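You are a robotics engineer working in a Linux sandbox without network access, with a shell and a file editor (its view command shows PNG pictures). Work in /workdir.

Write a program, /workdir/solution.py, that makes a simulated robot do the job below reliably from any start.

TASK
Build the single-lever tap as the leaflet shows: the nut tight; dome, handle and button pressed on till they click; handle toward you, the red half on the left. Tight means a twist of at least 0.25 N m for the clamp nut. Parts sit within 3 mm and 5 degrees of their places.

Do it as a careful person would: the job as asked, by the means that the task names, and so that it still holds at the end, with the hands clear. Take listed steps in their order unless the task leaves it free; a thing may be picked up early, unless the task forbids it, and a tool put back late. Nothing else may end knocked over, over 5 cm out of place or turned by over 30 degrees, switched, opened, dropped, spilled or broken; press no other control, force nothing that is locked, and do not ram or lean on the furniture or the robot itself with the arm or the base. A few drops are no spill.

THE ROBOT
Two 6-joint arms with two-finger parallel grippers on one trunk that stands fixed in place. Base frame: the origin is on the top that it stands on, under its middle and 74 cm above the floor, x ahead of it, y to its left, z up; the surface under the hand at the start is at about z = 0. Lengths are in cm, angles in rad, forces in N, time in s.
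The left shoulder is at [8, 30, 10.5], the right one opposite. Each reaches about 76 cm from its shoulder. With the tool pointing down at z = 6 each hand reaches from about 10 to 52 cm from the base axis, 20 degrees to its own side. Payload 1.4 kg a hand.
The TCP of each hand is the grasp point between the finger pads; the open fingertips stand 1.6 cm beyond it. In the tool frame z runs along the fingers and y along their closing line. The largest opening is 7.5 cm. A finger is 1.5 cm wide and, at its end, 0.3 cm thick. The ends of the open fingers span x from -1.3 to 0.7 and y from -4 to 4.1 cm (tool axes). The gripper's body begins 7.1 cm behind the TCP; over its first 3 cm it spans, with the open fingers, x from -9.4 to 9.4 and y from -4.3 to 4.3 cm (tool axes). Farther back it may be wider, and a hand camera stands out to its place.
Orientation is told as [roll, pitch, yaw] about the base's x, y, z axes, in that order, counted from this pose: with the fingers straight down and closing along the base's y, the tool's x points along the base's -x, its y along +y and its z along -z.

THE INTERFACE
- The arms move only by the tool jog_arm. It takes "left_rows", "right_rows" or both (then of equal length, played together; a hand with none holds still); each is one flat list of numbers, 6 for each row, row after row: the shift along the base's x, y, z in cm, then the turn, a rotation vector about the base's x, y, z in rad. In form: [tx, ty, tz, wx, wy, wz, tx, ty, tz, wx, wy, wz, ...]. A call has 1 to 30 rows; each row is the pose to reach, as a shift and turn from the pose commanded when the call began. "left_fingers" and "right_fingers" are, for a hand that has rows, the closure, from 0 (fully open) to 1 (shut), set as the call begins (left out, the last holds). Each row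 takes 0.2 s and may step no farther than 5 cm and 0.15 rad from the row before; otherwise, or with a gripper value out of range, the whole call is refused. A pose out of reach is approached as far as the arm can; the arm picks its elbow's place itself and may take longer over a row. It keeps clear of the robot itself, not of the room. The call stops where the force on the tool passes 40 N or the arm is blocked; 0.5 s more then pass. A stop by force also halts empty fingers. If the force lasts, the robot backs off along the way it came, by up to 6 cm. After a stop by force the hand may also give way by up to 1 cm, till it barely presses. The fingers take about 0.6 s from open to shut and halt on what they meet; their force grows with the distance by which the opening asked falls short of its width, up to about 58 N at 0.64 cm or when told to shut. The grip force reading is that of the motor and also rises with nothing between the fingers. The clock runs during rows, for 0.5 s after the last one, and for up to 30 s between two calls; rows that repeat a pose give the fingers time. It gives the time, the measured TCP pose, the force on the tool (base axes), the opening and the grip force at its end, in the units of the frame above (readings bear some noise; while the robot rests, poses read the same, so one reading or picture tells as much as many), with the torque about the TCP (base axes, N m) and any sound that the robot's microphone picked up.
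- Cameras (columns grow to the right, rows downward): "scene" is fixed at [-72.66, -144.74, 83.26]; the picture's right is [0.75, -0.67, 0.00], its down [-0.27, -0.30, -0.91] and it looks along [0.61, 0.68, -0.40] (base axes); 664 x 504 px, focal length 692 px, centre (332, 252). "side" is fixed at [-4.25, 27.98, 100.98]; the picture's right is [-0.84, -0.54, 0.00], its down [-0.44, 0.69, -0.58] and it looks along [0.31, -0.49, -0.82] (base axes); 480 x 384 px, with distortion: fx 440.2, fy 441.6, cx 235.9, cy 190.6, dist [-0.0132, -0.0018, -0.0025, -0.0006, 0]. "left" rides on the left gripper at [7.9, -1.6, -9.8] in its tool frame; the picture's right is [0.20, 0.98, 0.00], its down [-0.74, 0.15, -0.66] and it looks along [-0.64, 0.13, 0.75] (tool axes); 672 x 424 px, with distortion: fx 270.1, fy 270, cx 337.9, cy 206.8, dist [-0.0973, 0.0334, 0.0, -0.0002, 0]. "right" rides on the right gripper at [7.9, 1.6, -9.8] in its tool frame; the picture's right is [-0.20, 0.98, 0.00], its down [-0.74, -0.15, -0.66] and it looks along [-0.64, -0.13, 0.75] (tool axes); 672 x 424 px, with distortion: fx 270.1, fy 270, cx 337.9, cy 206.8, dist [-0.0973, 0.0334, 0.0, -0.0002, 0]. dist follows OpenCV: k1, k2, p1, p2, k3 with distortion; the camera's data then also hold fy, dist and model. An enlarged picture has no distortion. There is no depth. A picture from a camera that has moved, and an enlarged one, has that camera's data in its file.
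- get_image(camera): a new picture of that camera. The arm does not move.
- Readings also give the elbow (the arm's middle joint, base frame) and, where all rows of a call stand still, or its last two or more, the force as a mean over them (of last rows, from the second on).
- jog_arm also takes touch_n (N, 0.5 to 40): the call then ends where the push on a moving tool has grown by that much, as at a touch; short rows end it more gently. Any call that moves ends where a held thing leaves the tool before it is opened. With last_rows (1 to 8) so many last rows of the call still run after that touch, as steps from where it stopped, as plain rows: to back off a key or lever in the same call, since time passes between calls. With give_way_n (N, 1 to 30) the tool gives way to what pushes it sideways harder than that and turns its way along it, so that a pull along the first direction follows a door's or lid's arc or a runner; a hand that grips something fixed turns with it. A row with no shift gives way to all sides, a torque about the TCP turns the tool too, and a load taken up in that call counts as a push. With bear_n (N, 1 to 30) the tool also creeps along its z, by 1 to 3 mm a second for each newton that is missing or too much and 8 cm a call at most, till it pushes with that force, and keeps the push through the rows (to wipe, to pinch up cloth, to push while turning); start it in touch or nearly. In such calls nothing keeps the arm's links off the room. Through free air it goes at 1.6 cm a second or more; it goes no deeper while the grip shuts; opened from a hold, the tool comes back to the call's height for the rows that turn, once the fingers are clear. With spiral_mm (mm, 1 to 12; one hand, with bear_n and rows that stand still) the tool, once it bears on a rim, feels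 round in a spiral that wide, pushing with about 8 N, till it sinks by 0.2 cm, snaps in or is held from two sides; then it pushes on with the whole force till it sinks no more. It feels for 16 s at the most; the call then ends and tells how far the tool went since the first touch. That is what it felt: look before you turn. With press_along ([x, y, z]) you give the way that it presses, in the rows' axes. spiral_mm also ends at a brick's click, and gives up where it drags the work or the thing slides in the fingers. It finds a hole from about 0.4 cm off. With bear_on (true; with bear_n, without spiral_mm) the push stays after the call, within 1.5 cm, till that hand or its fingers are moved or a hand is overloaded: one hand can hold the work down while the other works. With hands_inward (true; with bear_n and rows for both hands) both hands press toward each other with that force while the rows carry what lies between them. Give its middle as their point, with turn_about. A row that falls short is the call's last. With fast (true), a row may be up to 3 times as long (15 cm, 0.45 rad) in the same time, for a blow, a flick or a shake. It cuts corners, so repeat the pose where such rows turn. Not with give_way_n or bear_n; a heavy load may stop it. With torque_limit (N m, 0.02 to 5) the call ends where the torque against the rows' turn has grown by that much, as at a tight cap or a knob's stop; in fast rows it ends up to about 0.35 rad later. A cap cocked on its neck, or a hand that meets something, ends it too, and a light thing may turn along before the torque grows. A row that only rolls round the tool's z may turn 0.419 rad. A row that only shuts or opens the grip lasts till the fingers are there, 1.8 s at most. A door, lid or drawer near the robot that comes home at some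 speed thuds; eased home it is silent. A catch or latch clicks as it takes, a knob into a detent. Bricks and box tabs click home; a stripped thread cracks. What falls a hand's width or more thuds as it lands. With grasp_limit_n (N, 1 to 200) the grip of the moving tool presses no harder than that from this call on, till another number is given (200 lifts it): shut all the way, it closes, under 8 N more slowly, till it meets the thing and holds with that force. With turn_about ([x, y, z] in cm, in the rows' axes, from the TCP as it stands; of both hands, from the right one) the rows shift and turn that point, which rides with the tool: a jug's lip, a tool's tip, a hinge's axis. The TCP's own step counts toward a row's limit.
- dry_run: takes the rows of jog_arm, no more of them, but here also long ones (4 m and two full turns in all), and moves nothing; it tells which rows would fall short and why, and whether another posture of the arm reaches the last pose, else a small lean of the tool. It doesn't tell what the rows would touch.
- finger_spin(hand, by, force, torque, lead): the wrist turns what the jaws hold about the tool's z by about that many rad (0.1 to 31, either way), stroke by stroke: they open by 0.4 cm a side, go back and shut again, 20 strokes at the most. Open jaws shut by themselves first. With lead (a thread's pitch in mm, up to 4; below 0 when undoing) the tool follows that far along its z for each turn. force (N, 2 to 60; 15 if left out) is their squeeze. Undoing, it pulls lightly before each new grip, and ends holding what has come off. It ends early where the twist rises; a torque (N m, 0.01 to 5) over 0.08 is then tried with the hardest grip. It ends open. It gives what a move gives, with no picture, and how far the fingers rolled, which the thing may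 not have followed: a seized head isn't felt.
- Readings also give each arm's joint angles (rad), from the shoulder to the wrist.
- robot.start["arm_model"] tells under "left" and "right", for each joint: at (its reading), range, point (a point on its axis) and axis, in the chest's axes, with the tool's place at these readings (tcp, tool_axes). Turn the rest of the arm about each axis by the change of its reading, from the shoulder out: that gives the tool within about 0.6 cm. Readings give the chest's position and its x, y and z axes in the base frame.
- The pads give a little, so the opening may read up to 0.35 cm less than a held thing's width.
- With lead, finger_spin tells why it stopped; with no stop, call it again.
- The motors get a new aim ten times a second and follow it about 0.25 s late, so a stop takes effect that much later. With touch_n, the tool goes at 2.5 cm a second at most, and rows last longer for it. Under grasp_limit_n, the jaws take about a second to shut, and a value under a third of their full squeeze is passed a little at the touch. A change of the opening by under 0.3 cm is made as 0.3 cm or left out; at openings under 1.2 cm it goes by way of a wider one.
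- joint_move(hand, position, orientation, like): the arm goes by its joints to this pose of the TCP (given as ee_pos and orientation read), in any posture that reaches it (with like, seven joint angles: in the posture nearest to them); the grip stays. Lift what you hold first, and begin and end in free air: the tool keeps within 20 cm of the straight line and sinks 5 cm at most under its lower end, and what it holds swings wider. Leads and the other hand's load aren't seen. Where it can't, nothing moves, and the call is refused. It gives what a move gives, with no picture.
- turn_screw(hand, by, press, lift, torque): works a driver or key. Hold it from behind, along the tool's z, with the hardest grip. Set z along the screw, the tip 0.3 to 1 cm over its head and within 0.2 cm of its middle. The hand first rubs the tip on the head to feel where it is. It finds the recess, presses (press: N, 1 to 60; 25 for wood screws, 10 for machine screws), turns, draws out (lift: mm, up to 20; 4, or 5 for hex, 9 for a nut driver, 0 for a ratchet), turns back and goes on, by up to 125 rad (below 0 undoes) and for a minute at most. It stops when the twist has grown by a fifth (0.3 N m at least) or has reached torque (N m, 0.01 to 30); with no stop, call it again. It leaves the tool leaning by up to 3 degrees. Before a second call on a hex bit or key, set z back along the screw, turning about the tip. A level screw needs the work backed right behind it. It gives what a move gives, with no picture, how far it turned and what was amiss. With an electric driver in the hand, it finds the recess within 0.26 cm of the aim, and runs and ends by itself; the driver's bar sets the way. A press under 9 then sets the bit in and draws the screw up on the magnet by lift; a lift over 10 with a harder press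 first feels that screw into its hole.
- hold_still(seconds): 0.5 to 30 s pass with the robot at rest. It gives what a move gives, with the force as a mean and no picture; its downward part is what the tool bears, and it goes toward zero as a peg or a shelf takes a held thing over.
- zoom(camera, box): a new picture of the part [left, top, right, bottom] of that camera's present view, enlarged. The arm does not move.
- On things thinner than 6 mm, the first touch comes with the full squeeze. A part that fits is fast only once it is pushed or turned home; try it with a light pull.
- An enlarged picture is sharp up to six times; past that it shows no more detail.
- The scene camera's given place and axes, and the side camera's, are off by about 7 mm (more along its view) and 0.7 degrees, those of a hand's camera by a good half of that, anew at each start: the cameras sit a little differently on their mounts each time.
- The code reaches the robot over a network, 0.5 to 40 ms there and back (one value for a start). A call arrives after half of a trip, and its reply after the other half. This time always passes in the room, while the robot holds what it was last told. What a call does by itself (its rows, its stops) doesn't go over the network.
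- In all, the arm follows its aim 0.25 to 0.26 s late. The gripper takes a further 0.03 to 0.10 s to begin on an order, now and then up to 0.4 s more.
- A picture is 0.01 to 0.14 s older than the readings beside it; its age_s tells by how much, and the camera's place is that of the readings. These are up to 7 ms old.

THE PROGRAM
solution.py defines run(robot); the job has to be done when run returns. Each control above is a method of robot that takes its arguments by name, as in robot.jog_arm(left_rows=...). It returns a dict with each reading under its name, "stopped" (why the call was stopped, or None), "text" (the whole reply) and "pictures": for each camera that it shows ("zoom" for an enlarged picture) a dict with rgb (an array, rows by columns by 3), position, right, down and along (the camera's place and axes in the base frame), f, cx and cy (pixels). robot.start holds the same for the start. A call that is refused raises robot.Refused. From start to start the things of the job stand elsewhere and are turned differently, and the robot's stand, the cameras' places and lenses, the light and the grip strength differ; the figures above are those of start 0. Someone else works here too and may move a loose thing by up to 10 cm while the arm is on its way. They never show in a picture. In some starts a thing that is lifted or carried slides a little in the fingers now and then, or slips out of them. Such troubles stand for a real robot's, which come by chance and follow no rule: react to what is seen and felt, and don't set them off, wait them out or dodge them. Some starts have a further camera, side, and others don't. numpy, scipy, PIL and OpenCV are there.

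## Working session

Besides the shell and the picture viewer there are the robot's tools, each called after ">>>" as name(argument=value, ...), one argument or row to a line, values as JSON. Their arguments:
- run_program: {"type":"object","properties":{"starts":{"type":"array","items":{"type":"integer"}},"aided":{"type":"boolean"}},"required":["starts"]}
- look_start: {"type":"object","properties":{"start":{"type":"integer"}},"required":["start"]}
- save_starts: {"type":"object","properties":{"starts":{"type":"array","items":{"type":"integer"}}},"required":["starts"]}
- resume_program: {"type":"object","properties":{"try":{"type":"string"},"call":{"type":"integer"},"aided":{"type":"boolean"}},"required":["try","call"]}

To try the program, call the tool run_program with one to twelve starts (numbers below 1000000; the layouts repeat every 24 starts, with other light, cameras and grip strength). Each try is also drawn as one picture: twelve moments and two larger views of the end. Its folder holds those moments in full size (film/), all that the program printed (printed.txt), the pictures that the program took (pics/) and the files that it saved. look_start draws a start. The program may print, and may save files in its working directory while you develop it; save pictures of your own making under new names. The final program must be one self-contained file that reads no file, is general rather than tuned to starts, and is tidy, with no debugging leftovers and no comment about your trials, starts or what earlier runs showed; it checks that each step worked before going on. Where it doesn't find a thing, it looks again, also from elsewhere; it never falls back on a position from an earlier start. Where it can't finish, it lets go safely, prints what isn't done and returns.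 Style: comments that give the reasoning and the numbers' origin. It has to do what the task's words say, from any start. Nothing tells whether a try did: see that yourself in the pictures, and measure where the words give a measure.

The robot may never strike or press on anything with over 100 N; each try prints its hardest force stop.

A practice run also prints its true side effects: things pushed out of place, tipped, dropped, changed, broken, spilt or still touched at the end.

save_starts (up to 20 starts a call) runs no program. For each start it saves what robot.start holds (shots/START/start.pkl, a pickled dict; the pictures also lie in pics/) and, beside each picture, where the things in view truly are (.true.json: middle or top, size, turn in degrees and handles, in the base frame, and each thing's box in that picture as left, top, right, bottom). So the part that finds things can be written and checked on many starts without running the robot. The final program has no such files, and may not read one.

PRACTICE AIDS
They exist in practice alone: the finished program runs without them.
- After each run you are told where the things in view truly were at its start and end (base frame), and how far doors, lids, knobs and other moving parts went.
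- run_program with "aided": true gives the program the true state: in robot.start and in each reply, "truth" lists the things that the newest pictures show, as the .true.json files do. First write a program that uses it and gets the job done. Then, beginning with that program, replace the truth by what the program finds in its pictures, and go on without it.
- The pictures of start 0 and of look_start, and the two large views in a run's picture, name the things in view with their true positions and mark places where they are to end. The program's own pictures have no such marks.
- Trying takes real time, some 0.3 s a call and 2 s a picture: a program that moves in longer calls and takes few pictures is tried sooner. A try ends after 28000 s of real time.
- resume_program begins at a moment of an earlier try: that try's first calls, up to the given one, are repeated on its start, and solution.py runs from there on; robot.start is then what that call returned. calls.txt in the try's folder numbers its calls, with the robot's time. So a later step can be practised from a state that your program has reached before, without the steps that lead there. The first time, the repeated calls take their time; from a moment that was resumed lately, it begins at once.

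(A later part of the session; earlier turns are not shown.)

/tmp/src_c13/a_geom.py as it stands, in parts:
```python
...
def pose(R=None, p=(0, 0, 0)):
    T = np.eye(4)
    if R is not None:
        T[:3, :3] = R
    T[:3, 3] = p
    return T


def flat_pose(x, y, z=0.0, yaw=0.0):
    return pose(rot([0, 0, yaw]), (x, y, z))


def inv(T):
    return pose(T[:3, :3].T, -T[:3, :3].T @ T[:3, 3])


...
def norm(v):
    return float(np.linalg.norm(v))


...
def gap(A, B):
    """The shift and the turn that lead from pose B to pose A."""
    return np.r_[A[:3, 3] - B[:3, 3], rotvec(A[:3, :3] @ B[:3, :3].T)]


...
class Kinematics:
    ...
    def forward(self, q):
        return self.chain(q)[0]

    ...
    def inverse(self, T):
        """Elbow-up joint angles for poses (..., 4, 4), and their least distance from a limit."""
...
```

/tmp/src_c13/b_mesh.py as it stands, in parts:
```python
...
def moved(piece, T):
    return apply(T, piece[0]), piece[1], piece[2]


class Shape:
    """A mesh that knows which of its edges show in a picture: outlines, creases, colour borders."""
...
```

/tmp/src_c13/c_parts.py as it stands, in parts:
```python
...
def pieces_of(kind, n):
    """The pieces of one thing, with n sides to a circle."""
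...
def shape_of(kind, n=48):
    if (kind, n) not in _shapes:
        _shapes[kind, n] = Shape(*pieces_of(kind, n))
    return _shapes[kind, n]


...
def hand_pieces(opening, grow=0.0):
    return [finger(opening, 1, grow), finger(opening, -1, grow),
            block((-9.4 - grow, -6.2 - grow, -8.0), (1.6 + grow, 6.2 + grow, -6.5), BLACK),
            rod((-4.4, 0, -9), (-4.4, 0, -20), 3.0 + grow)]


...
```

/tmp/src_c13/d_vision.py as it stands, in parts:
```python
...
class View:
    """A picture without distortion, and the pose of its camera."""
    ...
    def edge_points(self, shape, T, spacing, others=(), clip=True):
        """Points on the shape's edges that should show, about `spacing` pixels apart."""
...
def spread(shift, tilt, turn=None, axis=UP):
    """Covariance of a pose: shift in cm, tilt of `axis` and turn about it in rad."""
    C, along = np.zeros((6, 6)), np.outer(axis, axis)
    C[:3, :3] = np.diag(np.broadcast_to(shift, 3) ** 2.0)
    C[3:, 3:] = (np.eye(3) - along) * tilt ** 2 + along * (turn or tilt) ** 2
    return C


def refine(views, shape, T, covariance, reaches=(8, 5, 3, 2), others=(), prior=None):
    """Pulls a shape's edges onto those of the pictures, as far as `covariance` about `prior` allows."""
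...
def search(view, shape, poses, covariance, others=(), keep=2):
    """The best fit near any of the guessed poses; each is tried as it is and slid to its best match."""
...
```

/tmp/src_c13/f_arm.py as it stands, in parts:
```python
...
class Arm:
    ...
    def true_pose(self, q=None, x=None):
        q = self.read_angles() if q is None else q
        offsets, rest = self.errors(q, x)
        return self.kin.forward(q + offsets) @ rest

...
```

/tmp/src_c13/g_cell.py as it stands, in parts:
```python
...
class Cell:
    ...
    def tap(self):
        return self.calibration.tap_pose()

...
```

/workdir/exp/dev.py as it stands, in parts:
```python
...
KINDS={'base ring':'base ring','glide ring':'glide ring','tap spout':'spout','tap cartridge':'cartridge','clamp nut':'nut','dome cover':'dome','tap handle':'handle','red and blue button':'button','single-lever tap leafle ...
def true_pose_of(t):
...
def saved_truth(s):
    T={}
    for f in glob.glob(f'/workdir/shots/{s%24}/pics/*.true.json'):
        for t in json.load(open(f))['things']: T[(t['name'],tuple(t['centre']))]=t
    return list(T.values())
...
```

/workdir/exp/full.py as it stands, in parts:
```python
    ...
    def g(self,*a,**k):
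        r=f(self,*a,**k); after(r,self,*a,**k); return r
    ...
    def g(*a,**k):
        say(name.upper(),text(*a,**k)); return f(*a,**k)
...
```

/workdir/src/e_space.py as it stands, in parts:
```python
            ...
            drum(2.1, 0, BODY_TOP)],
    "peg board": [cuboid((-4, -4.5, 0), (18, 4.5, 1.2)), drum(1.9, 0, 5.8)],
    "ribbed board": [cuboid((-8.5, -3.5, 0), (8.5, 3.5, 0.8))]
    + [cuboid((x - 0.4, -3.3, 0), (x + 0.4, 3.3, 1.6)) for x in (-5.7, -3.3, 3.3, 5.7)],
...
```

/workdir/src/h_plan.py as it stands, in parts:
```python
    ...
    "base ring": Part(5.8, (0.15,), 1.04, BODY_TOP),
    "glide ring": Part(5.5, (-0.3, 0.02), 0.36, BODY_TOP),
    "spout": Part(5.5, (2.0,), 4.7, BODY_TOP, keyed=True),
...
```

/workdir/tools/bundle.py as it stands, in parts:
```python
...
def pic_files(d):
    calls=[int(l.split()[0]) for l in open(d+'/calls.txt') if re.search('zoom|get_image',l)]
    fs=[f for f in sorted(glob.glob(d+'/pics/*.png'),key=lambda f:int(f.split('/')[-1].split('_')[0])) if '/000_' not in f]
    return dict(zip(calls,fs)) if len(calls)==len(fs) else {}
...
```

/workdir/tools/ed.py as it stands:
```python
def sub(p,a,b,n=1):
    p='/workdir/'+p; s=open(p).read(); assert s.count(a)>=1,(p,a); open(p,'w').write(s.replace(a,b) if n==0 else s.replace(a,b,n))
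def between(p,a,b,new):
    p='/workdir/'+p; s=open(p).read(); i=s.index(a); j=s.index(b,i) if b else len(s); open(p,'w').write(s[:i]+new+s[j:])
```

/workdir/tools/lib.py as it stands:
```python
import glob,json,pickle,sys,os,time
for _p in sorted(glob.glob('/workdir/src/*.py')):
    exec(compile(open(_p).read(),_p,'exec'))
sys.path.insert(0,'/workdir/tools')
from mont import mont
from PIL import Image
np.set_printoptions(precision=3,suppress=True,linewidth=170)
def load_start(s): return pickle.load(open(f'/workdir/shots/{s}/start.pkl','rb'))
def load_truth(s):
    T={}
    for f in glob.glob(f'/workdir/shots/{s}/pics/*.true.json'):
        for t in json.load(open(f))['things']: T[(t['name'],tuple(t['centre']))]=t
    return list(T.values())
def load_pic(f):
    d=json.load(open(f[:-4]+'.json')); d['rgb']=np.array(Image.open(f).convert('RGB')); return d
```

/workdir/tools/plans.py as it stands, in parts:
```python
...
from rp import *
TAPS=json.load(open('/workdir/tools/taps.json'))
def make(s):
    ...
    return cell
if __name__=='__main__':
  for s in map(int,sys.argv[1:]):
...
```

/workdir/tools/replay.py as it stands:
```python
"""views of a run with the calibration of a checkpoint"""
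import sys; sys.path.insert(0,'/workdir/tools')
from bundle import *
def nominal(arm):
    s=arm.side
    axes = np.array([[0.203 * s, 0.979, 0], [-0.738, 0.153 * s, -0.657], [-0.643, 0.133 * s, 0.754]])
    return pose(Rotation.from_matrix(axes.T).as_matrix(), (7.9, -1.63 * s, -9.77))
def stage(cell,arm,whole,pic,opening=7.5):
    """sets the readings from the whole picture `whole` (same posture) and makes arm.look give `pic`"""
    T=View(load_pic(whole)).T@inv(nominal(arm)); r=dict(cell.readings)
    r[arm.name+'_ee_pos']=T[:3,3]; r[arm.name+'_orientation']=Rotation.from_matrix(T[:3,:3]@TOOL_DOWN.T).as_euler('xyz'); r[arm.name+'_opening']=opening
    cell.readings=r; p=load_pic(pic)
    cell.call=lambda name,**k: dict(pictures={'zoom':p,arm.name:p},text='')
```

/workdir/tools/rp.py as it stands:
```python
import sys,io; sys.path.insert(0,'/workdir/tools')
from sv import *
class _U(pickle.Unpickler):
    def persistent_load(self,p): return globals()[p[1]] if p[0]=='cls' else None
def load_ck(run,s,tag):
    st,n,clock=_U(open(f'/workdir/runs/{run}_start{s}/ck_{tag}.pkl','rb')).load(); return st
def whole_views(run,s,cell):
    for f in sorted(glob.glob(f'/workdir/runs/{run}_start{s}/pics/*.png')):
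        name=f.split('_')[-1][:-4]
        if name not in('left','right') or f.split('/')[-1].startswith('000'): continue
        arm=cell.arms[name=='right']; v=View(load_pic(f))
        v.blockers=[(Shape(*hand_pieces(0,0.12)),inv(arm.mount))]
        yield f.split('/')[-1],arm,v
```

```bash
cd /workdir; sed -n 60,169p src/a_geom.py; python - <<'EOF'
import sys; sys.path.insert(0,'/workdir/tools')
from rp import *
for s in (33,34,35,36,37,38,39,40,42,43,44,45,46,47,53,55):
    ds=sorted(glob.glob(f'/workdir/runs/03[3-6]_start{s}'))
    if not ds: continue
    run=ds[-1].split('/')[-1][:3]
    ks=sorted(int(f.split('_p')[-1][:-4]) for f in glob.glob(ds[-1]+'/ck_p*.pkl'))
    if not ks: continue
    c=load_ck(run,s,'p%d'%ks[-1])['cell']
    tr=re.findall(r'TRUE base ring \[([-\d.]+), ([-\d.]+), 2\.[34]\]',open(ds[-1]+'/out.txt').read()) if (re:=__import__('re')) else 0
    print(s,run,c.arms[0].kin.base,c.arms[1].kin.base,'tap err',c.tap[:2,3]-np.array(tr[-1],float) if tr else None,c.readings['chest position'],c.readings['chest axes'])
EOF
```

```text
def yaw_of(T):
    return math.atan2(T[1, 0] - T[0, 1], T[0, 0] + T[1, 1])


def tool_pose(p, yaw=0.0, lean=0.0):
    """Fingers down, then leant by `lean` so that they point along the heading `yaw`."""
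    return pose(rot([0, 0, yaw]) @ rot([0, -lean, 0]) @ TOOL_DOWN, p)


def blend(A, B, t):
    return nudged(A, t * gap(B, A))


def gap(A, B):
    """The shift and the turn that lead from pose B to pose A."""
    return np.r_[A[:3, 3] - B[:3, 3], rotvec(A[:3, :3] @ B[:3, :3].T)]


def nudged(T, d):
    return pose(rot(d[3:]) @ T[:3, :3], T[:3, 3] + d[:3])


def tilt_of(T):
    return math.acos(np.clip(T[2, 2], -1, 1))


# ----------------------------------------------------------------- kinematics
class Kinematics:
    """Closed-form kinematics of one arm, with lengths taken from robot.start["arm_model"].

    Joints: base turn, shoulder, elbow, wrist pitch, wrist swing, roll. The last two axes
    meet in a point that stays in the arm's upright plane, which gives the closed form.
    """
    JOINTS = [0, 1, 3, 4, 5, 6]

    def __init__(self, model, chest):
        at = np.array(model["at"])[self.JOINTS]
        pts = np.array(model["point"])[self.JOINTS] + chest
        axes = unit(np.array(model["axis"])[self.JOINTS])
        self.limits = np.array(model["range"])[self.JOINTS]
        tool = pose(Rotation.from_matrix(np.array(model["tool_axes"]).T).as_matrix(), np.add(model["tcp"], chest))
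        self.base = pts[0, :2]
        self.sign = float(np.sign(axes[0, 2]))
        self.shoulder = np.array([norm(pts[1, :2] - self.base), pts[1, 2]])
        self.upper, self.fore = norm(pts[2] - pts[1]), norm(pts[3] - pts[2])
        fore = pts[3] - pts[2]
        self.fore_bend = at[1] + at[2] - math.atan2(norm(fore[:2]), fore[2])
        wrist = pts[5] + axes[5] * ((pts[4] - pts[5]) @ axes[5])
        self.link = norm(wrist - pts[3])
        self.wrist_in_tool = apply(inv(tool), wrist)

    def chain(self, q):
        """For joint angles (..., 6): the tool's pose, and the places of shoulder, elbow, wrist
        pitch, wrist centre and the swing motor's far end."""
        q0, q1, q2, q3, q4, q5 = np.moveaxis(np.asarray(q, float), -1, 0)[..., None]
        heading, swing, roll = self.sign * q0, self.sign * (math.pi / 2 - q4), self.sign * q5
        out = np.concatenate([np.cos(heading), np.sin(heading), 0 * heading], -1)

        def ray(angle):
            return np.sin(angle) * out + np.cos(angle) * UP
        shoulder = np.append(self.base, self.shoulder[1]) + self.shoulder[0] * out
        elbow = shoulder + self.upper * ray(q1)
        wrist = elbow + self.fore * ray(q1 + q2 - self.fore_bend)
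        link, x0 = ray(q1 + q2 + q3), ray(q1 + q2 + q3 + math.pi / 2)
        centre = wrist + self.link * link
        z = np.cos(swing) * link + np.sin(swing) * np.cross(UP, out)
        x = np.cos(roll) * x0 + np.sin(roll) * np.cross(z, x0)
        T = np.zeros(z.shape[:-1] + (4, 4))
        T[..., :3, :3] = np.stack([x, np.cross(z, x), z], -1)
        T[..., :3, 3], T[..., 3, 3] = centre - T[..., :3, :3] @ self.wrist_in_tool, 1
        return T, np.stack([shoulder, elbow, wrist, centre, centre - 7 * x0], -2)

    def forward(self, q):
        return self.chain(q)[0]

    def jacobian(self, q):
        """Shift (cm) and turn of the tool for each radian of each joint."""
        T = self.forward(q + 1e-5 * np.eye(7, 6))
        return np.array([gap(A, T[6]) for A in T[:6]]).T / 1e-5

    def weight_torques(self, q):
        """What the arm's own weight (kg, rough figures for an arm of this size) asks of each joint."""
        T, points = self.chain(q + 1e-5 * np.eye(7, 6))
        energy = 0.0981 * (points[:, :4, 2] @ [0.65, 1.15, 0.7, 0.65] + 0.7 * (T[:, 2] @ [-3, 0, -9, 1]))
        return (energy[6] - energy[:6]) / 1e-5

    def inverse(self, T):
        """Elbow-up joint angles for poses (..., 4, 4), and their least distance from a limit."""
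        R, s = T[..., :3, :3], self.sign
        w = T[..., :3, 3] + R @ self.wrist_in_tool
        d = w[..., :2] - self.base
        heading = np.arctan2(d[..., 1], d[..., 0])
        out = np.stack([np.cos(heading), np.sin(heading), 0 * heading], -1)
        side = np.stack([-np.sin(heading), np.cos(heading), 0 * heading], -1)
        z = R[..., :, 2]
        swing = np.arcsin(np.clip((z * side).sum(-1), -1, 1))
        pitch = np.arctan2((z * out).sum(-1), z[..., 2]) % (2 * math.pi)
        r = np.hypot(d[..., 0], d[..., 1]) - self.link * np.sin(pitch) - self.shoulder[0]
        h = w[..., 2] - self.link * np.cos(pitch) - self.shoulder[1]
        c = (r * r + h * h - self.upper ** 2 - self.fore ** 2) / (2 * self.upper * self.fore)
        bend = np.arccos(np.clip(c, -1, 1))
        q1 = np.arctan2(r, h) - np.arctan2(self.fore * np.sin(bend), self.upper + self.fore * np.cos(bend))
        q2 = bend + self.fore_bend
        x0 = np.cos(pitch)[..., None] * out - np.sin(pitch)[..., None] * UP
        roll = np.arctan2((R[..., :, 0] * np.cross(z, x0)).sum(-1), (R[..., :, 0] * x0).sum(-1))
        q = np.stack([s * heading, q1, q2, pitch - q1 - q2, math.pi / 2 - s * swing, s * roll], -1)
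        margin = np.minimum(q - self.limits[:, 0], self.limits[:, 1] - q).min(-1)
        # A stretched elbow is a limit too: there the tool can't be moved outward.
        return q, np.minimum(margin, np.where(c < 1, bend - 0.3, 0.7 - c))
35 036 [ 6.01 30.  ] [  6.01 -30.  ] tap err [-1.58  -0.994] [0.01, 0.0, 10.5] [[1.0, 0.0, 0.0], [0.0, 1.0, 0.0], [0.0, 0.0, 1.0]]
36 036 [ 5.98 30.01] [  5.98 -29.99] tap err [-1.37   0.105] [-0.02, 0.01, 10.51] [[1.0, 0.0, 0.0], [0.0, 1.0, 0.0], [0.0, 0.0, 1.0]]
38 036 [ 6.01 29.99] [  6.01 -30.01] tap err [-0.367  0.524] [0.01, -0.01, 10.5] [[1.0, 0.0, 0.0], [0.0, 1.0, 0.0], [0.0, 0.0, 1.0]]
39 036 [ 5.99 29.99] [  5.99 -30.01] tap err [-1.66  -0.167] [-0.01, -0.01, 10.51] [[1.0, 0.0, 0.0], [0.0, 1.0, 0.0], [0.0, 0.0, 1.0]]
40 036 [ 5.99 29.99] [  5.99 -30.01] tap err [-0.423  0.448] [-0.01, -0.01, 10.5] [[1.0, 0.0, 0.0], [0.0, 1.0, 0.0], [0.0, 0.0, 1.0]]
43 036 [ 5.98 30.  ] [  5.98 -30.  ] tap err [0.612 0.11 ] [-0.02, -0.0, 10.51] [[1.0, 0.0, 0.0], [0.0, 1.0, 0.0], [0.0, 0.0, 1.0]]
44 036 [ 6.   29.99] [  6.   -30.01] tap err [-1.342  0.726] [-0.0, -0.01, 10.5] [[1.0, 0.0, 0.0], [0.0, 1.0, 0.0], [0.0, 0.0, 1.0]]
45 036 [ 6. 30.] [  6. -30.] tap err [ 1.406 -0.009] [-0.0, 0.0, 10.51] [[1.0, 0.0, 0.0], [0.0, 1.0, 0.0], [0.0, 0.0, 1.0]]
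46 036 [ 5.99 30.01] [  5.99 -29.99] tap err [ 1.208 -0.461] [-0.01, 0.01, 10.5] [[1.0, 0.0, 0.0], [0.0, 1.0, 0.0], [0.0, 0.0, 1.0]]
47 036 [ 6.   30.02] [  6.   -29.98] tap err [ 1.133 -0.199] [-0.0, 0.02, 10.5] [[1.0, 0.0, 0.0], [0.0, 1.0, 0.0], [0.0, 0.0, 1.0]]
53 036 [ 6.02 30.  ] [  6.02 -30.  ] tap err [ 0.181 -0.599] [0.02, 0.0, 10.52] [[1.0, 0.0, 0.0], [0.0, 1.0, 0.0], [0.0, 0.0, 1.0]]
55 036 [ 6.01 30.01] [  6.01 -29.99] tap err None [0.01, 0.01, 10.51] [[1.0, 0.0, 0.0], [0.0, 1.0, 0.0], [0.0, 0.0, 1.0]]
```

```bash
cd /workdir; cat > tools/truecam.py <<'EOF'
"""true camera poses of a run's pictures, from things whose true places are known"""
import sys,re; sys.path.insert(0,'/workdir/tools')
from replay import *
TAPS=json.load(open('/workdir/tools/taps.json'))
def collect(d):
    run,s=d.split('/')[-1].split('_start'); s=int(s); L=open(d+'/out.txt').read(); P=pic_files(d)
    cks=[(int(n),t) for t,n in re.findall(r'CHECKPOINT (p\d+) call (\d+)',L)]
    cells={t:load_ck(run,s,t)['cell'] for n,t in cks}
    first={}
    for n,k in re.findall(r'\[(\d+) \d+s\] GRIP (\w+ ring|\w+) ',L): first.setdefault(k,int(n))
    first['ribbed board']=first.get('glide ring',1e9); first['peg board']=first.get('spout',1e9)
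    grips=[(int(n),1) for n in re.findall(r'\[(\d+) \d+s\] gripped True',L)]+[(int(n),0) for n in re.findall(r'\[(\d+) \d+s\] (?:LET_GO|SETBACK)',L)]
    tap=flat_pose(TAPS[str(s%24)][0],TAPS[str(s%24)][1],0,TAPS[str(s%24)][2]); out=[]; seen=[]
    calls={int(l.split()[0]):l for l in open(d+'/calls.txt') if l.split()[0].isdigit()}
    for n,f in P.items():
        before=[t for m,t in cks if m<=n]; after=[t for m,t in cks if m>n]
        cell=cells[after[0] if after else before[-1]]; then=cells[before[-1]] if before else None
        p=load_pic(f); held=max([g for g in grips if g[0]<=n],default=(0,0))[1]
        if held: continue
        name=re.search('left|right',calls[n]).group(0) if re.search('left|right',calls[n]) else None
        if name is None: continue
        arm=cell.arms[name=='right']; arm.load=0.0
        q=arm.kin.inverse(View(p).T@inv(nominal(arm)))[0]
        zoom='zoom' in f
        if sum(nm==name and z==zoom and norm(q-o)<0.05 for nm,o,z in seen)>=1: continue
        seen.append((name,q,zoom))
        x=cell.calibration.x.copy(); x[arm.offset+16:arm.offset+22]=0
        v=View(p,tap@inv(cell.tap)@arm.true_pose(q,x)@arm.mount)
        v.blockers=[(Shape(*hand_pieces(o,0.15)),inv(arm.mount)) for o in (0,7.5)]
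        things=[(KINDS[t['name']],true_pose_of(t)) for t in saved_truth(s) if n<first.get(KINDS[t['name']],1e9) and KINDS[t['name']]!='spout']
        things+=[('tap',tap)]+[(t.kind,tap@T) for t,T in (then.stack.items() if then else [])]
        near=[(k,T) for k,T in things if norm(T[:3,3]-v.eye)<55 and v.edge_points(shape_of(k,24),T,8)['share']>0.1]
        if not near: continue
        c=np.mean([T[:3,3] for k,T in near],0); W=pose(p=c)
        shape=Shape(*(moved(pc,inv(W)@T) for k,T in near for pc in pieces_of(k,48 if zoom else 24)))
        fit=search(v,shape,[W],spread(0.8,0.02))
        if fit.count<60: continue
        fit=refine([v],shape,fit.T,spread(3,0.1),(6,4,3,2,2),prior=W)
        if fit.covariance is None: continue
        cam=W@inv(fit.T)@v.T
        out.append(dict(n=n,arm=name,q=q,cam=cam,c=c,cov=fit.covariance,score=fit.score,count=fit.count,zoom=zoom,kinds=[k for k,T in near],mount=arm.mount))
    pickle.dump(out,open(f'/tmp/cam_{run}_{s}.pkl','wb'))
    print(d,len(out),'good',sum(o['score']>0.6 for o in out),'whole',sum(o['score']>0.6 and not o['zoom'] for o in out),flush=True)
if __name__=='__main__':
    for d in sys.argv[1:]: collect('/workdir/runs/'+d)
EOF
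head -5 runs/036_start39/calls.txt | cut -c1-150; grep -m3 -E "zoom|get_image" runs/036_start39/calls.txt | cut -c1-200; time python tools/truecam.py 036_start39
```

```text
1 3.0 s jog_arm
2 6.1 s jog_arm
3 6.1 s get_image
4 6.5 s zoom
5 7.1 s zoom
3 6.1 s get_image
4 6.5 s zoom
5 7.1 s zoom
/workdir/runs/036_start39 0 good 0 whole 0
real	0m1.927s
user	0m1.967s
sys	0m0.104s
```

```bash
cd /workdir; python - <<'EOF'
import sys; sys.path.insert(0,'tools')
from ed import *
p='tools/truecam.py'
sub(p,'''        name=re.search('left|right',calls[n]).group(0) if re.search('left|right',calls[n]) else None
        if name is None: continue
''','''        if 'zoom' not in f: name=f.split('_')[-1][:-4]; named.append((n,name))
        else: name=max([x for x in named if x[0]<=n],key=lambda x:x[0])[1]
''')
sub(p,'''    calls={int(l.split()[0]):l for l in open(d+'/calls.txt') if l.split()[0].isdigit()}
''','''    named=[(int(n),a) for n,a in re.findall(r'\\[(\\d+) \\d+s\\] (?:view|GRIP) [a-z ]*?(left|right)',L)]
''')
EOF
time python tools/truecam.py 036_start39; cat > /tmp/t.py <<'EOF'
import sys; sys.path.insert(0,'/workdir/tools')
from replay import *
cell=load_ck('036',39,'p1')['cell']
for o in pickle.load(open('/tmp/cam_036_39.pkl','rb')):
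    arm=cell.arms[o['arm']=='right']; T=arm.kin.forward(o['q']); d=gap(o['cam']@inv(o['mount']),T)
    print(o['n'],o['arm'][0],'Z' if o['zoom'] else 'W','%.2f'%o['score'],o['count'],o['q'].round(2),np.r_[d[:3],np.degrees(d[3:])].round(2),len(o['kinds']))
EOF
python /tmp/t.py
```

```text
/workdir/runs/036_start39 51 good 38 whole 16
3 l W 0.63 262 [ 0.01 -0.44  1.79  1.46  1.57  0.01] [-0.11  0.25  0.58  1.98  3.72 -4.13] 2
4 l Z 0.81 281 [ 0.01 -0.44  1.79  1.46  1.57  0.01] [-0.27  0.08 -0.3   2.21  2.2  -3.63] 1
11 r W 0.52 813 [ 0.   -0.45  1.81  1.45  1.57  0.  ] [-2.9   1.01 -0.6   2.2   2.83 -2.76] 7
12 r Z 0.54 1282 [ 0.   -0.45  1.81  1.45  1.57  0.  ] [-2.77  0.91 -0.56  2.48  3.28 -2.75] 5
20 l W 0.55 339 [ 0.29 -0.44  1.79  1.46  1.57 -0.01] [-0.27  1.02  0.04  2.26  1.87 -4.65] 4
24 l W 0.84 566 [ 0.58 -0.44  1.79  1.46  1.57 -0.01] [ 0.23  0.59 -0.45  3.54  0.91 -3.49] 5
25 l Z 0.73 934 [ 0.58 -0.44  1.79  1.46  1.56 -0.01] [ 0.19  0.65 -0.52  3.35  0.77 -3.47] 5
28 r W 0.53 583 [ 0.3  -0.44  1.79  1.46  1.57  0.01] [-2.17  0.44 -0.67  0.96  4.68 -3.08] 7
30 l W 0.86 496 [ 0.89 -0.29  1.88  1.48  1.57 -0.  ] [ 0.61  0.67 -0.19  3.35  0.59 -3.81] 4
31 l Z 0.57 793 [ 0.89 -0.29  1.88  1.48  1.57 -0.  ] [-0.4   1.77  0.51  0.42 -2.75 -3.37] 3
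34 r W 0.41 651 [ 0.29 -0.29  1.89  1.48  1.57 -0.  ] [-1.61 -0.2  -0.46  1.23  3.82 -2.93] 8
35 r Z 0.30 292 [ 0.3  -0.29  1.89  1.48  1.57 -0.  ] [-1.32 -0.22  0.76  2.49  6.76 -1.7 ] 1
38 r W 0.54 1756 [ 0.84  0.06  1.68  1.07  1.57 -0.  ] [-1.62 -1.37 -0.7  -2.42  4.06 -1.57] 8
67 r Z 0.67 933 [ 0.48 -0.4   2.4   0.53  1.58  0.02] [-1.85 -0.53 -1.11 -0.11  4.73 -0.66] 4
73 r W 0.60 862 [1.35 0.   1.67 1.13 1.69 0.34] [-0.44 -1.4  -1.05 -4.85  2.9  -2.48] 7
74 r Z 0.77 1420 [1.35 0.   1.67 1.13 1.69 0.34] [ 0.44 -2.19 -0.94 -5.22  1.69 -1.37] 3
110 l W 0.76 195 [-0.09  0.41  1.24  1.44  1.49 -0.96] [ 0.69  0.61  0.    0.5   3.86 -4.22] 1
137 r W 0.85 590 [ 0.86 -0.13  1.86  1.39  1.47 -1.33] [-1.64 -1.27 -0.36 -2.37  4.02 -2.61] 3
138 r Z 0.88 426 [ 0.86 -0.13  1.86  1.39  1.47 -1.33] [-1.59 -1.25 -0.39 -2.2   4.47 -2.41] 3
141 r Z 0.86 678 [ 0.61 -0.29  2.42  0.37  0.93 -0.06] [-1.43 -0.91 -0.77 -1.48  5.33 -0.87] 4
163 r W 0.68 214 [-0.65 -0.04  1.78  1.4   1.48 -1.33] [ 0.89  1.33  0.37  3.52  2.32 -1.33] 4
164 r Z 0.34 276 [-0.65 -0.04  1.78  1.4   1.48 -1.33] [-1.3   1.48 -0.27  5.15  1.29 -1.93] 4
167 r Z 0.87 533 [-0.53 -0.03  2.04  0.48  1.48 -0.36] [-2.1   1.52 -0.96  4.04  1.29 -2.6 ] 1
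169 r Z 0.85 654 [-0.51 -0.04  2.03  0.49  1.53 -0.29] [-1.84  1.32 -0.1   4.21  3.68 -2.05] 1
197 r Z 0.56 438 [ 0.78 -0.29  2.    1.19  1.81  0.75] [-1.84 -1.04 -0.49 -1.62  4.29 -1.71] 7
224 r Z 0.68 846 [ 0.54 -0.09  1.82  1.1   1.7   0.35] [-1.89 -0.72 -0.61 -0.46  4.86 -1.55] 6
226 r W 0.65 643 [ 0.27 -0.4   2.01  1.47  1.49 -1.04] [-1.88  0.13  0.53  0.    4.59 -2.48] 8
227 r Z 0.88 148 [ 0.27 -0.4   2.01  1.46  1.49 -1.04] [-2.27  0.2  -0.16  0.65  4.25 -2.46] 1
230 r Z 0.69 417 [ 0.25 -0.45  2.29  0.96  1.21 -0.96] [-2.09 -0.3  -0.35  1.51  5.51 -1.24] 4
250 r Z 0.69 1561 [ 0.44 -0.28  1.83  0.98  1.56 -0.03] [-1.78 -0.33 -0.98 -0.21  5.31 -0.52] 8
252 r W 0.74 594 [ 0.3   0.38  1.24  1.17  1.57 -0.01] [-0.13 -0.5  -0.02  0.67  6.92 -0.9 ] 2
253 r Z 0.80 591 [ 0.3   0.38  1.24  1.17  1.57 -0.01] [-0.59 -0.43 -0.31  0.82  4.59 -1.86] 1
259 r W 0.54 1070 [ 0.2   0.48  1.08  1.3   1.35 -0.66] [-2.08 -0.33 -0.37  0.89  5.01 -1.24] 7
260 r Z 0.82 602 [ 0.2   0.48  1.08  1.29  1.35 -0.66] [-0.49 -0.77 -0.18  1.48  4.88 -1.32] 1
266 r W 0.68 523 [0.34 0.62 0.94 1.46 1.61 0.34] [-1.71 -0.47 -0.2   0.37  4.92 -2.08] 7
267 r Z 0.77 376 [0.34 0.62 0.94 1.46 1.61 0.34] [-0.31 -0.67  0.08  0.26  4.21 -1.7 ] 1
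274 l W 0.59 1353 [0.8  0.8  0.71 1.04 1.55 0.01] [-1.32  0.96 -1.05  3.99 -1.79 -3.88] 9
278 l Z 0.65 1107 [0.77 0.88 0.93 0.47 1.45 0.01] [ 0.23  0.83 -2.4   4.62  0.84 -3.1 ] 1
297 r W 0.82 561 [ 0.6   0.52  1.04  1.23  1.57 -0.  ] [-1.14 -2.56  0.37  0.97  5.71  1.78] 1
451 r Z 0.74 832 [ 0.47 -0.11  1.74  1.15  1.57  0.01] [-1.83 -0.57 -0.59  0.24  4.68 -1.45] 7
453 r W 0.66 248 [ 0.05 -0.17  1.89  1.32  1.51 -0.65] [-2.99  0.25  0.02  2.45  2.84 -3.35] 6
454 r Z 0.90 240 [ 0.05 -0.17  1.89  1.32  1.51 -0.65] [-2.31  0.38 -0.05  1.99  3.48 -2.44] 2
457 r Z 0.74 301 [ 0.07 -0.12  2.09  0.82  1.35 -0.76] [-2.1   0.06 -0.37  1.64  4.71 -1.6 ] 2
490 r Z 0.78 250 [ 0.8  -0.43  1.98  1.27  1.74  0.48] [-1.76 -1.08 -0.76 -1.59  4.27 -1.33] 4
520 r W 0.90 623 [-0.18 -0.14  1.81  1.17  1.69  0.36] [-0.75  0.42  0.45  3.57  4.9  -1.36] 2
531 r W 0.80 667 [-0.6  -0.44  1.79  1.46  1.57  0.  ] [-0.57  2.01 -0.18  4.46  1.89 -1.47] 2
535 r W 0.90 207 [-0.15  0.09  1.58  1.3   1.87  1.03] [-1.3   0.36 -1.14  5.44  5.33 -1.71] 2
539 r Z 0.31 111 [-0.32  0.22  1.77  0.84  1.89  0.87] [-1.75  0.79 -0.77  3.64  4.06 -1.74] 1
564 r Z 0.66 1245 [ 0.61 -0.3   1.7   1.19  1.8   0.34] [-1.72 -0.64 -1.04 -0.83  5.02 -1.2 ] 10
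566 r W 0.94 89 [-1.17 -0.35  2.01  1.12  1.57  0.  ] [ 1.68  1.98 -0.52  5.88 -0.62 -1.2 ] 1
598 r Z 0.69 584 [ 0.47 -0.07  1.53  1.33  1.57  0.01] [-1.75 -0.14 -0.67 -0.81  4.99 -1.76] 11
real	0m13.361s
user	0m13.385s
sys	0m0.260s
```

```bash
cd /workdir; python - <<'EOF'
import json,re,glob
T=json.load(open('tools/taps.json'))
for d in sorted(glob.glob('runs/036_start*')):
    s=int(d.split('start')[-1]); L=open(d+'/out.txt').read()
    tr=re.findall(r'TRUE clamp nut \[([-\d.]+), ([-\d.]+), 10\.5\]',L); ca=re.findall(r'TRUE tap cartridge \[([-\d.]+), ([-\d.]+), 11\.0\] yaw ([-\d.]+)',L)
    print(s,[round(v,3) for v in T[str(s%24)]],tr[-1:],ca[-1:])
EOF
cat tools/calib.py | head -60
```

```text
35 [36.92, -14.47, 3.12] [('37.0', '-15.5')] [('36.8', '-15.4', '-90.0')]
36 [35.19, 19.53, 2.36] [('36.4', '19.4')] [('36.3', '19.6', '-134.0')]
38 [32.52, -11.1, 3.11] [('32.0', '-10.5')] [('31.9', '-10.5', '-89.0')]
39 [35.3, -15.26, 3.13] [('37.0', '-15.5')] [('36.8', '-15.5', '-90.0')]
40 [37.63, -5.39, 3.18] [('37.0', '-5.5')] [('36.9', '-5.5', '-89.0')]
43 [37.36, 14.38, 3.13] [('37.0', '14.5')] [('36.8', '14.5', '-90.0')]
44 [35.2, 20.13, 2.38] [('36.4', '19.4')] [('36.3', '19.6', '-135.0')]
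45 [38.13, 14.44, 3.14] [('37.0', '14.5')] [('36.8', '14.6', '-90.0')]
46 [33.94, 22.37, 2.34] [('32.9', '23.0')] [('32.7', '23.2', '-133.0')]
47 [37.88, -5.59, 3.16] [('37.0', '-5.5')] [('36.8', '-5.5', '-90.0')]
53 [36.35, -5.26, 3.11] [('37.0', '-5.5')] [('36.8', '-5.5', '-91.0')]
55 [36.86, -20.1, -2.29] [] []
exec(open('/workdir/tools/lib.py').read()); exec(open('/workdir/tools/shapes0.py').read())
def bundle(name,obs,p,free=None,reaches=(8,6,4,3,2,2),fixed=()):
    """obs: list of [view,T,shiftcov,tilt]"""
    mk=MK[name][0]; keys=[k for k in p if k not in fixed]; p=dict(p); p0=dict(p); T0=[o[1].copy() for o in obs]
    for reach in reaches:
        sh=mk(p); dV=[(mk({**p,k:p[k]+1e-3}).vertices-sh.vertices)/1e-3 for k in keys]
        nk=len(keys); N=nk+6*len(obs); H=np.zeros((N,N)); g=np.zeros(N)
        H[:nk,:nk]=np.eye(nk)/.3**2; g[:nk]=[(p0[k]-p[k])/.3**2 for k in keys]; rms=[]
        for j,o in enumerate(obs):
            v,T=o[0],o[1]; e=v.edge_points(sh,T,3); off,cl=nearest_edges(v,e['uv'],e['normal'],reach)
            piv=apply(T,sh.middle); Jp=pixel_jacobian(v,apply(T,e['P']),e['normal'],piv)
            E=sh.edges[e['edge']]
            Jk=np.stack([((d[E[:,0]]*(1-e['t'])+d[E[:,1]]*e['t'])@T[:3,:3].T*Jp[:,:3]).sum(1) for d in dV],1)
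            J=np.c_[Jk,Jp]; w=np.where(e['strong'],1,.5)*cl/(1+(off/(.4*reach))**2)/4
            ix=np.r_[:nk,nk+6*j:nk+6*j+6]; H[np.ix_(ix,ix)]+=J.T@(J*w[:,None]); g[ix]+=J.T@(w*off)
            S=np.diag([1/o[2]**2]*3+[1/o[3]**2]*2+[1/max(o[3],.05)**2]); s=slice(nk+6*j,nk+6*j+6)
            H[s,s]+=S; g[s]-=S@np.r_[piv-apply(T0[j],sh.middle),rotvec(T[:3,:3]@T0[j][:3,:3].T)]
            rms.append(round(float(((abs(off)<1)&(cl>.2)).mean()),2))
        x=np.linalg.solve(H,g); sd=np.sqrt(np.diag(np.linalg.inv(H)))
        for i,k in enumerate(keys): p[k]+=x[i]
        for j,o in enumerate(obs):
            st=x[nk+6*j:nk+6*j+6]; piv=apply(o[1],sh.middle); R=rot(st[3:]); o[1]=pose(R,piv+st[:3]-R@piv)@o[1]
    print(name,' '.join(f'{k}={p[k]:.3f}({sd[i]*1000:.0f})' for i,k in enumerate(keys)),rms)
    return p
def crop(v,sh,T,S=300):
    im=draw(v,[(sh,T)]); uv=v.project(apply(T,sh.vertices)); lo=np.maximum(uv.min(0)-15,0).astype(int); hi=(uv.max(0)+15).astype(int)
    im=im[lo[1]:hi[1],lo[0]:hi[0]]; k=min(S/max(im.shape[:2]),1.)
    return cv2.resize(im,None,fx=k,fy=k,interpolation=cv2.INTER_AREA) if k<1 else im
def init(v,sh,Ts,reach=70,shift=1.,tilt=.01):
    f=max((best_slide(v,sh,T,reach) for T in Ts),key=lambda f:f.score)
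    return refine([v],sh,f.T,shift,tilt,.1,reaches=(10,8,5,3))
```

```bash
cd /workdir; python - <<'EOF'
import sys; sys.path.insert(0,'tools')
from ed import *
p='tools/truecam.py'
sub(p,'''    tap=flat_pose(TAPS[str(s%24)][0],TAPS[str(s%24)][1],0,TAPS[str(s%24)][2]); out=[]; seen=[]
''','''    tr=re.findall(r'TRUE clamp nut \\[([-\\d.]+), ([-\\d.]+), 10\\.5\\]',L)[-1]
    tap=flat_pose(float(tr[0]),float(tr[1]),0,round(TAPS[str(s%24)][2]/(math.pi/4))*math.pi/4); out=[]; seen=[]
''')
EOF
(python tools/truecam.py 036_start39 036_start35 036_start36 036_start38 036_start40 036_start43 & python tools/truecam.py 036_start44 036_start45 036_start46 036_start47 036_start53; wait); python /tmp/t.py
```

```text
/workdir/runs/036_start44 39 good 38 whole 16
/workdir/runs/036_start39 50 good 50 whole 23
/workdir/runs/036_start45 41 good 41 whole 15
/workdir/runs/036_start35 36 good 36 whole 14
/workdir/runs/036_start46 40 good 39 whole 16
/workdir/runs/036_start36 55 good 55 whole 25
/workdir/runs/036_start38 52 good 52 whole 26
/workdir/runs/036_start47 48 good 43 whole 16
/workdir/runs/036_start40 48 good 47 whole 19
/workdir/runs/036_start53 47 good 47 whole 17
/workdir/runs/036_start43 39 good 38 whole 14
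3 l W 0.79 243 [ 0.01 -0.44  1.79  1.46  1.57  0.01] [-0.25 -0.19 -0.17  2.46  2.53 -3.14] 2
4 l Z 0.81 281 [ 0.01 -0.44  1.79  1.46  1.57  0.01] [-0.27  0.08 -0.31  2.21  2.2  -3.64] 1
11 r W 0.79 755 [ 0.   -0.45  1.81  1.45  1.57  0.  ] [-0.15  0.07 -0.55  2.82  4.51 -0.65] 6
12 r Z 0.75 1251 [ 0.   -0.45  1.81  1.45  1.57  0.  ] [-0.25  0.14 -0.46  2.56  4.24 -0.68] 5
20 l W 0.86 312 [ 0.29 -0.44  1.79  1.46  1.57 -0.01] [ 0.03  0.38 -0.38  2.87  1.8  -3.29] 4
24 l W 0.85 563 [ 0.58 -0.44  1.79  1.46  1.57 -0.01] [ 0.23  0.58 -0.45  3.55  0.91 -3.48] 5
25 l Z 0.73 933 [ 0.58 -0.44  1.79  1.46  1.56 -0.01] [ 0.19  0.65 -0.52  3.35  0.76 -3.46] 5
28 r W 0.81 549 [ 0.3  -0.44  1.79  1.46  1.57  0.01] [-0.43 -0.64 -0.68  1.4   4.27 -0.84] 5
30 l W 0.86 508 [ 0.89 -0.29  1.88  1.48  1.57 -0.  ] [ 0.6   0.7  -0.2   3.25  0.55 -3.81] 5
31 l Z 0.76 783 [ 0.89 -0.29  1.88  1.48  1.57 -0.  ] [ 0.48  0.68 -0.19  3.37  0.21 -3.64] 4
34 r W 0.77 622 [ 0.29 -0.29  1.89  1.48  1.57 -0.  ] [-0.21 -0.43 -0.02  0.87  4.49 -1.44] 8
35 r Z 0.79 190 [ 0.3  -0.29  1.89  1.48  1.57 -0.  ] [-0.09 -0.17  0.12  0.42  4.94 -1.45] 2
38 r W 0.75 1734 [ 0.84  0.06  1.68  1.07  1.57 -0.  ] [ 0.1  -1.66 -0.66 -2.53  4.47 -1.06] 8
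67 r Z 0.77 941 [ 0.48 -0.4   2.4   0.53  1.58  0.02] [-0.09 -0.91 -1.13  0.04  4.7   0.23] 4
73 r W 0.73 1456 [1.35 0.   1.67 1.13 1.69 0.34] [ 0.8  -2.31 -0.89 -4.7   2.95 -0.77] 7
74 r Z 0.77 1420 [1.35 0.   1.67 1.13 1.69 0.34] [ 0.43 -2.19 -0.94 -5.21  1.68 -1.37] 3
110 l W 0.83 192 [-0.09  0.41  1.24  1.44  1.49 -0.96] [ 0.41 -0.13  0.13  1.46  3.19 -4.  ] 1
137 r W 0.85 590 [ 0.86 -0.13  1.86  1.39  1.47 -1.33] [ 0.06 -1.67 -0.36 -2.39  4.   -1.95] 3
138 r Z 0.88 426 [ 0.86 -0.13  1.86  1.39  1.47 -1.33] [ 0.11 -1.65 -0.39 -2.22  4.46 -1.75] 3
141 r Z 0.86 691 [ 0.61 -0.29  2.42  0.37  0.93 -0.06] [ 0.18 -1.28 -0.77 -1.54  5.31 -0.34] 4
163 r W 0.78 197 [-0.65 -0.04  1.78  1.4   1.48 -1.33] [ 0.55  1.33 -0.39  5.07  1.6  -2.04] 4
164 r Z 0.78 257 [-0.65 -0.04  1.78  1.4   1.48 -1.33] [ 0.42  1.37 -0.43  5.1   1.23 -1.93] 4
167 r Z 0.78 640 [-0.53 -0.03  2.04  0.48  1.48 -0.36] [-2.37  3.36  0.68  2.34  4.62 -6.56] 1
169 r Z 0.77 722 [-0.51 -0.04  2.03  0.49  1.53 -0.29] [-1.37  2.03  0.25  3.35  4.8  -3.49] 1
197 r Z 0.77 436 [ 0.78 -0.29  2.    1.19  1.81  0.75] [-0.29 -1.45 -0.49 -1.7   3.87 -0.96] 6
224 r Z 0.72 830 [ 0.54 -0.09  1.82  1.1   1.7   0.35] [-0.18 -1.04 -0.61 -0.48  4.86 -0.88] 6
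226 r W 0.69 613 [ 0.27 -0.4   2.01  1.47  1.49 -1.04] [-0.31 -0.88 -0.06  2.48  4.94 -1.21] 8
227 r Z 0.80 197 [ 0.27 -0.4   2.01  1.46  1.49 -1.04] [-0.34 -0.4  -0.2   1.09  4.43 -1.5 ] 2
230 r Z 0.72 426 [ 0.25 -0.45  2.29  0.96  1.21 -0.96] [-0.29 -0.49 -0.48  1.06  5.14 -0.9 ] 4
250 r Z 0.79 1584 [ 0.44 -0.28  1.83  0.98  1.56 -0.03] [-0.08 -0.62 -0.99 -0.13  5.19 -0.15] 8
252 r W 0.76 590 [ 0.3   0.38  1.24  1.17  1.57 -0.01] [-0.05 -0.55 -0.37  0.76  6.41 -0.82] 2
253 r Z 0.80 596 [ 0.3   0.38  1.24  1.17  1.57 -0.01] [-0.49 -0.72 -0.3   0.71  4.64  0.51] 1
259 r W 0.75 1138 [ 0.2   0.48  1.08  1.3   1.35 -0.66] [-0.37 -0.4  -0.64  1.06  5.6  -1.2 ] 7
260 r Z 0.83 600 [ 0.2   0.48  1.08  1.29  1.35 -0.66] [-0.4  -0.85 -0.18  1.46  4.91 -0.4 ] 1
266 r W 0.81 710 [0.34 0.62 0.94 1.46 1.61 0.34] [ 0.02 -0.63 -0.27  0.38  5.18 -1.34] 8
267 r Z 0.78 376 [0.34 0.62 0.94 1.46 1.61 0.34] [-0.31 -0.71  0.07  0.25  4.2  -1.41] 1
274 l W 0.67 1382 [0.8  0.8  0.71 1.04 1.55 0.01] [ 0.28  0.76 -1.31  4.35  0.12 -2.79] 9
278 l Z 0.73 1323 [0.77 0.88 0.93 0.47 1.45 0.01] [ 0.52  0.66 -1.79  4.98 -1.86 -2.08] 1
297 r W 0.88 553 [ 0.6   0.52  1.04  1.23  1.57 -0.  ] [-0.73 -1.57  0.04 -0.35  5.79  0.09] 1
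451 r Z 0.74 832 [ 0.47 -0.11  1.74  1.15  1.57  0.01] [-0.1  -0.88 -0.59  0.21  4.68 -0.79] 7
453 r W 0.71 261 [ 0.05 -0.17  1.89  1.32  1.51 -0.65] [ 0.05 -0.15 -0.19  2.3   4.17 -0.75] 6
454 r Z 0.90 240 [ 0.05 -0.17  1.89  1.32  1.51 -0.65] [-0.44  0.02 -0.05  1.97  3.49 -1.78] 2
457 r Z 0.74 301 [ 0.07 -0.12  2.09  0.82  1.35 -0.76] [-0.26 -0.21 -0.37  1.62  4.72 -0.94] 2
490 r Z 0.78 250 [ 0.8  -0.43  1.98  1.27  1.74  0.48] [-0.03 -1.52 -0.75 -1.61  4.28 -0.67] 4
520 r W 0.88 613 [-0.18 -0.14  1.81  1.17  1.69  0.36] [-0.61 -0.29 -0.69  4.48  3.33 -0.13] 2
531 r W 0.85 653 [-0.6  -0.44  1.79  1.46  1.57  0.  ] [-0.26 -0.51 -1.88  5.99  0.25  1.22] 2
535 r W 0.97 221 [-0.15  0.09  1.58  1.3   1.87  1.03] [-0.23 -0.15  0.06  5.18  4.   -0.78] 2
564 r Z 0.82 1266 [ 0.61 -0.3   1.7   1.19  1.8   0.34] [-0.09 -1.   -1.02 -0.89  4.83 -0.44] 10
566 r W 0.94 89 [-1.17 -0.35  2.01  1.12  1.57  0.  ] [ 1.64  1.92 -0.62  5.79 -0.73 -0.95] 1
598 r Z 0.88 639 [ 0.47 -0.07  1.53  1.33  1.57  0.01] [-0.15 -0.62 -0.5  -0.15  5.01 -0.74] 11
```

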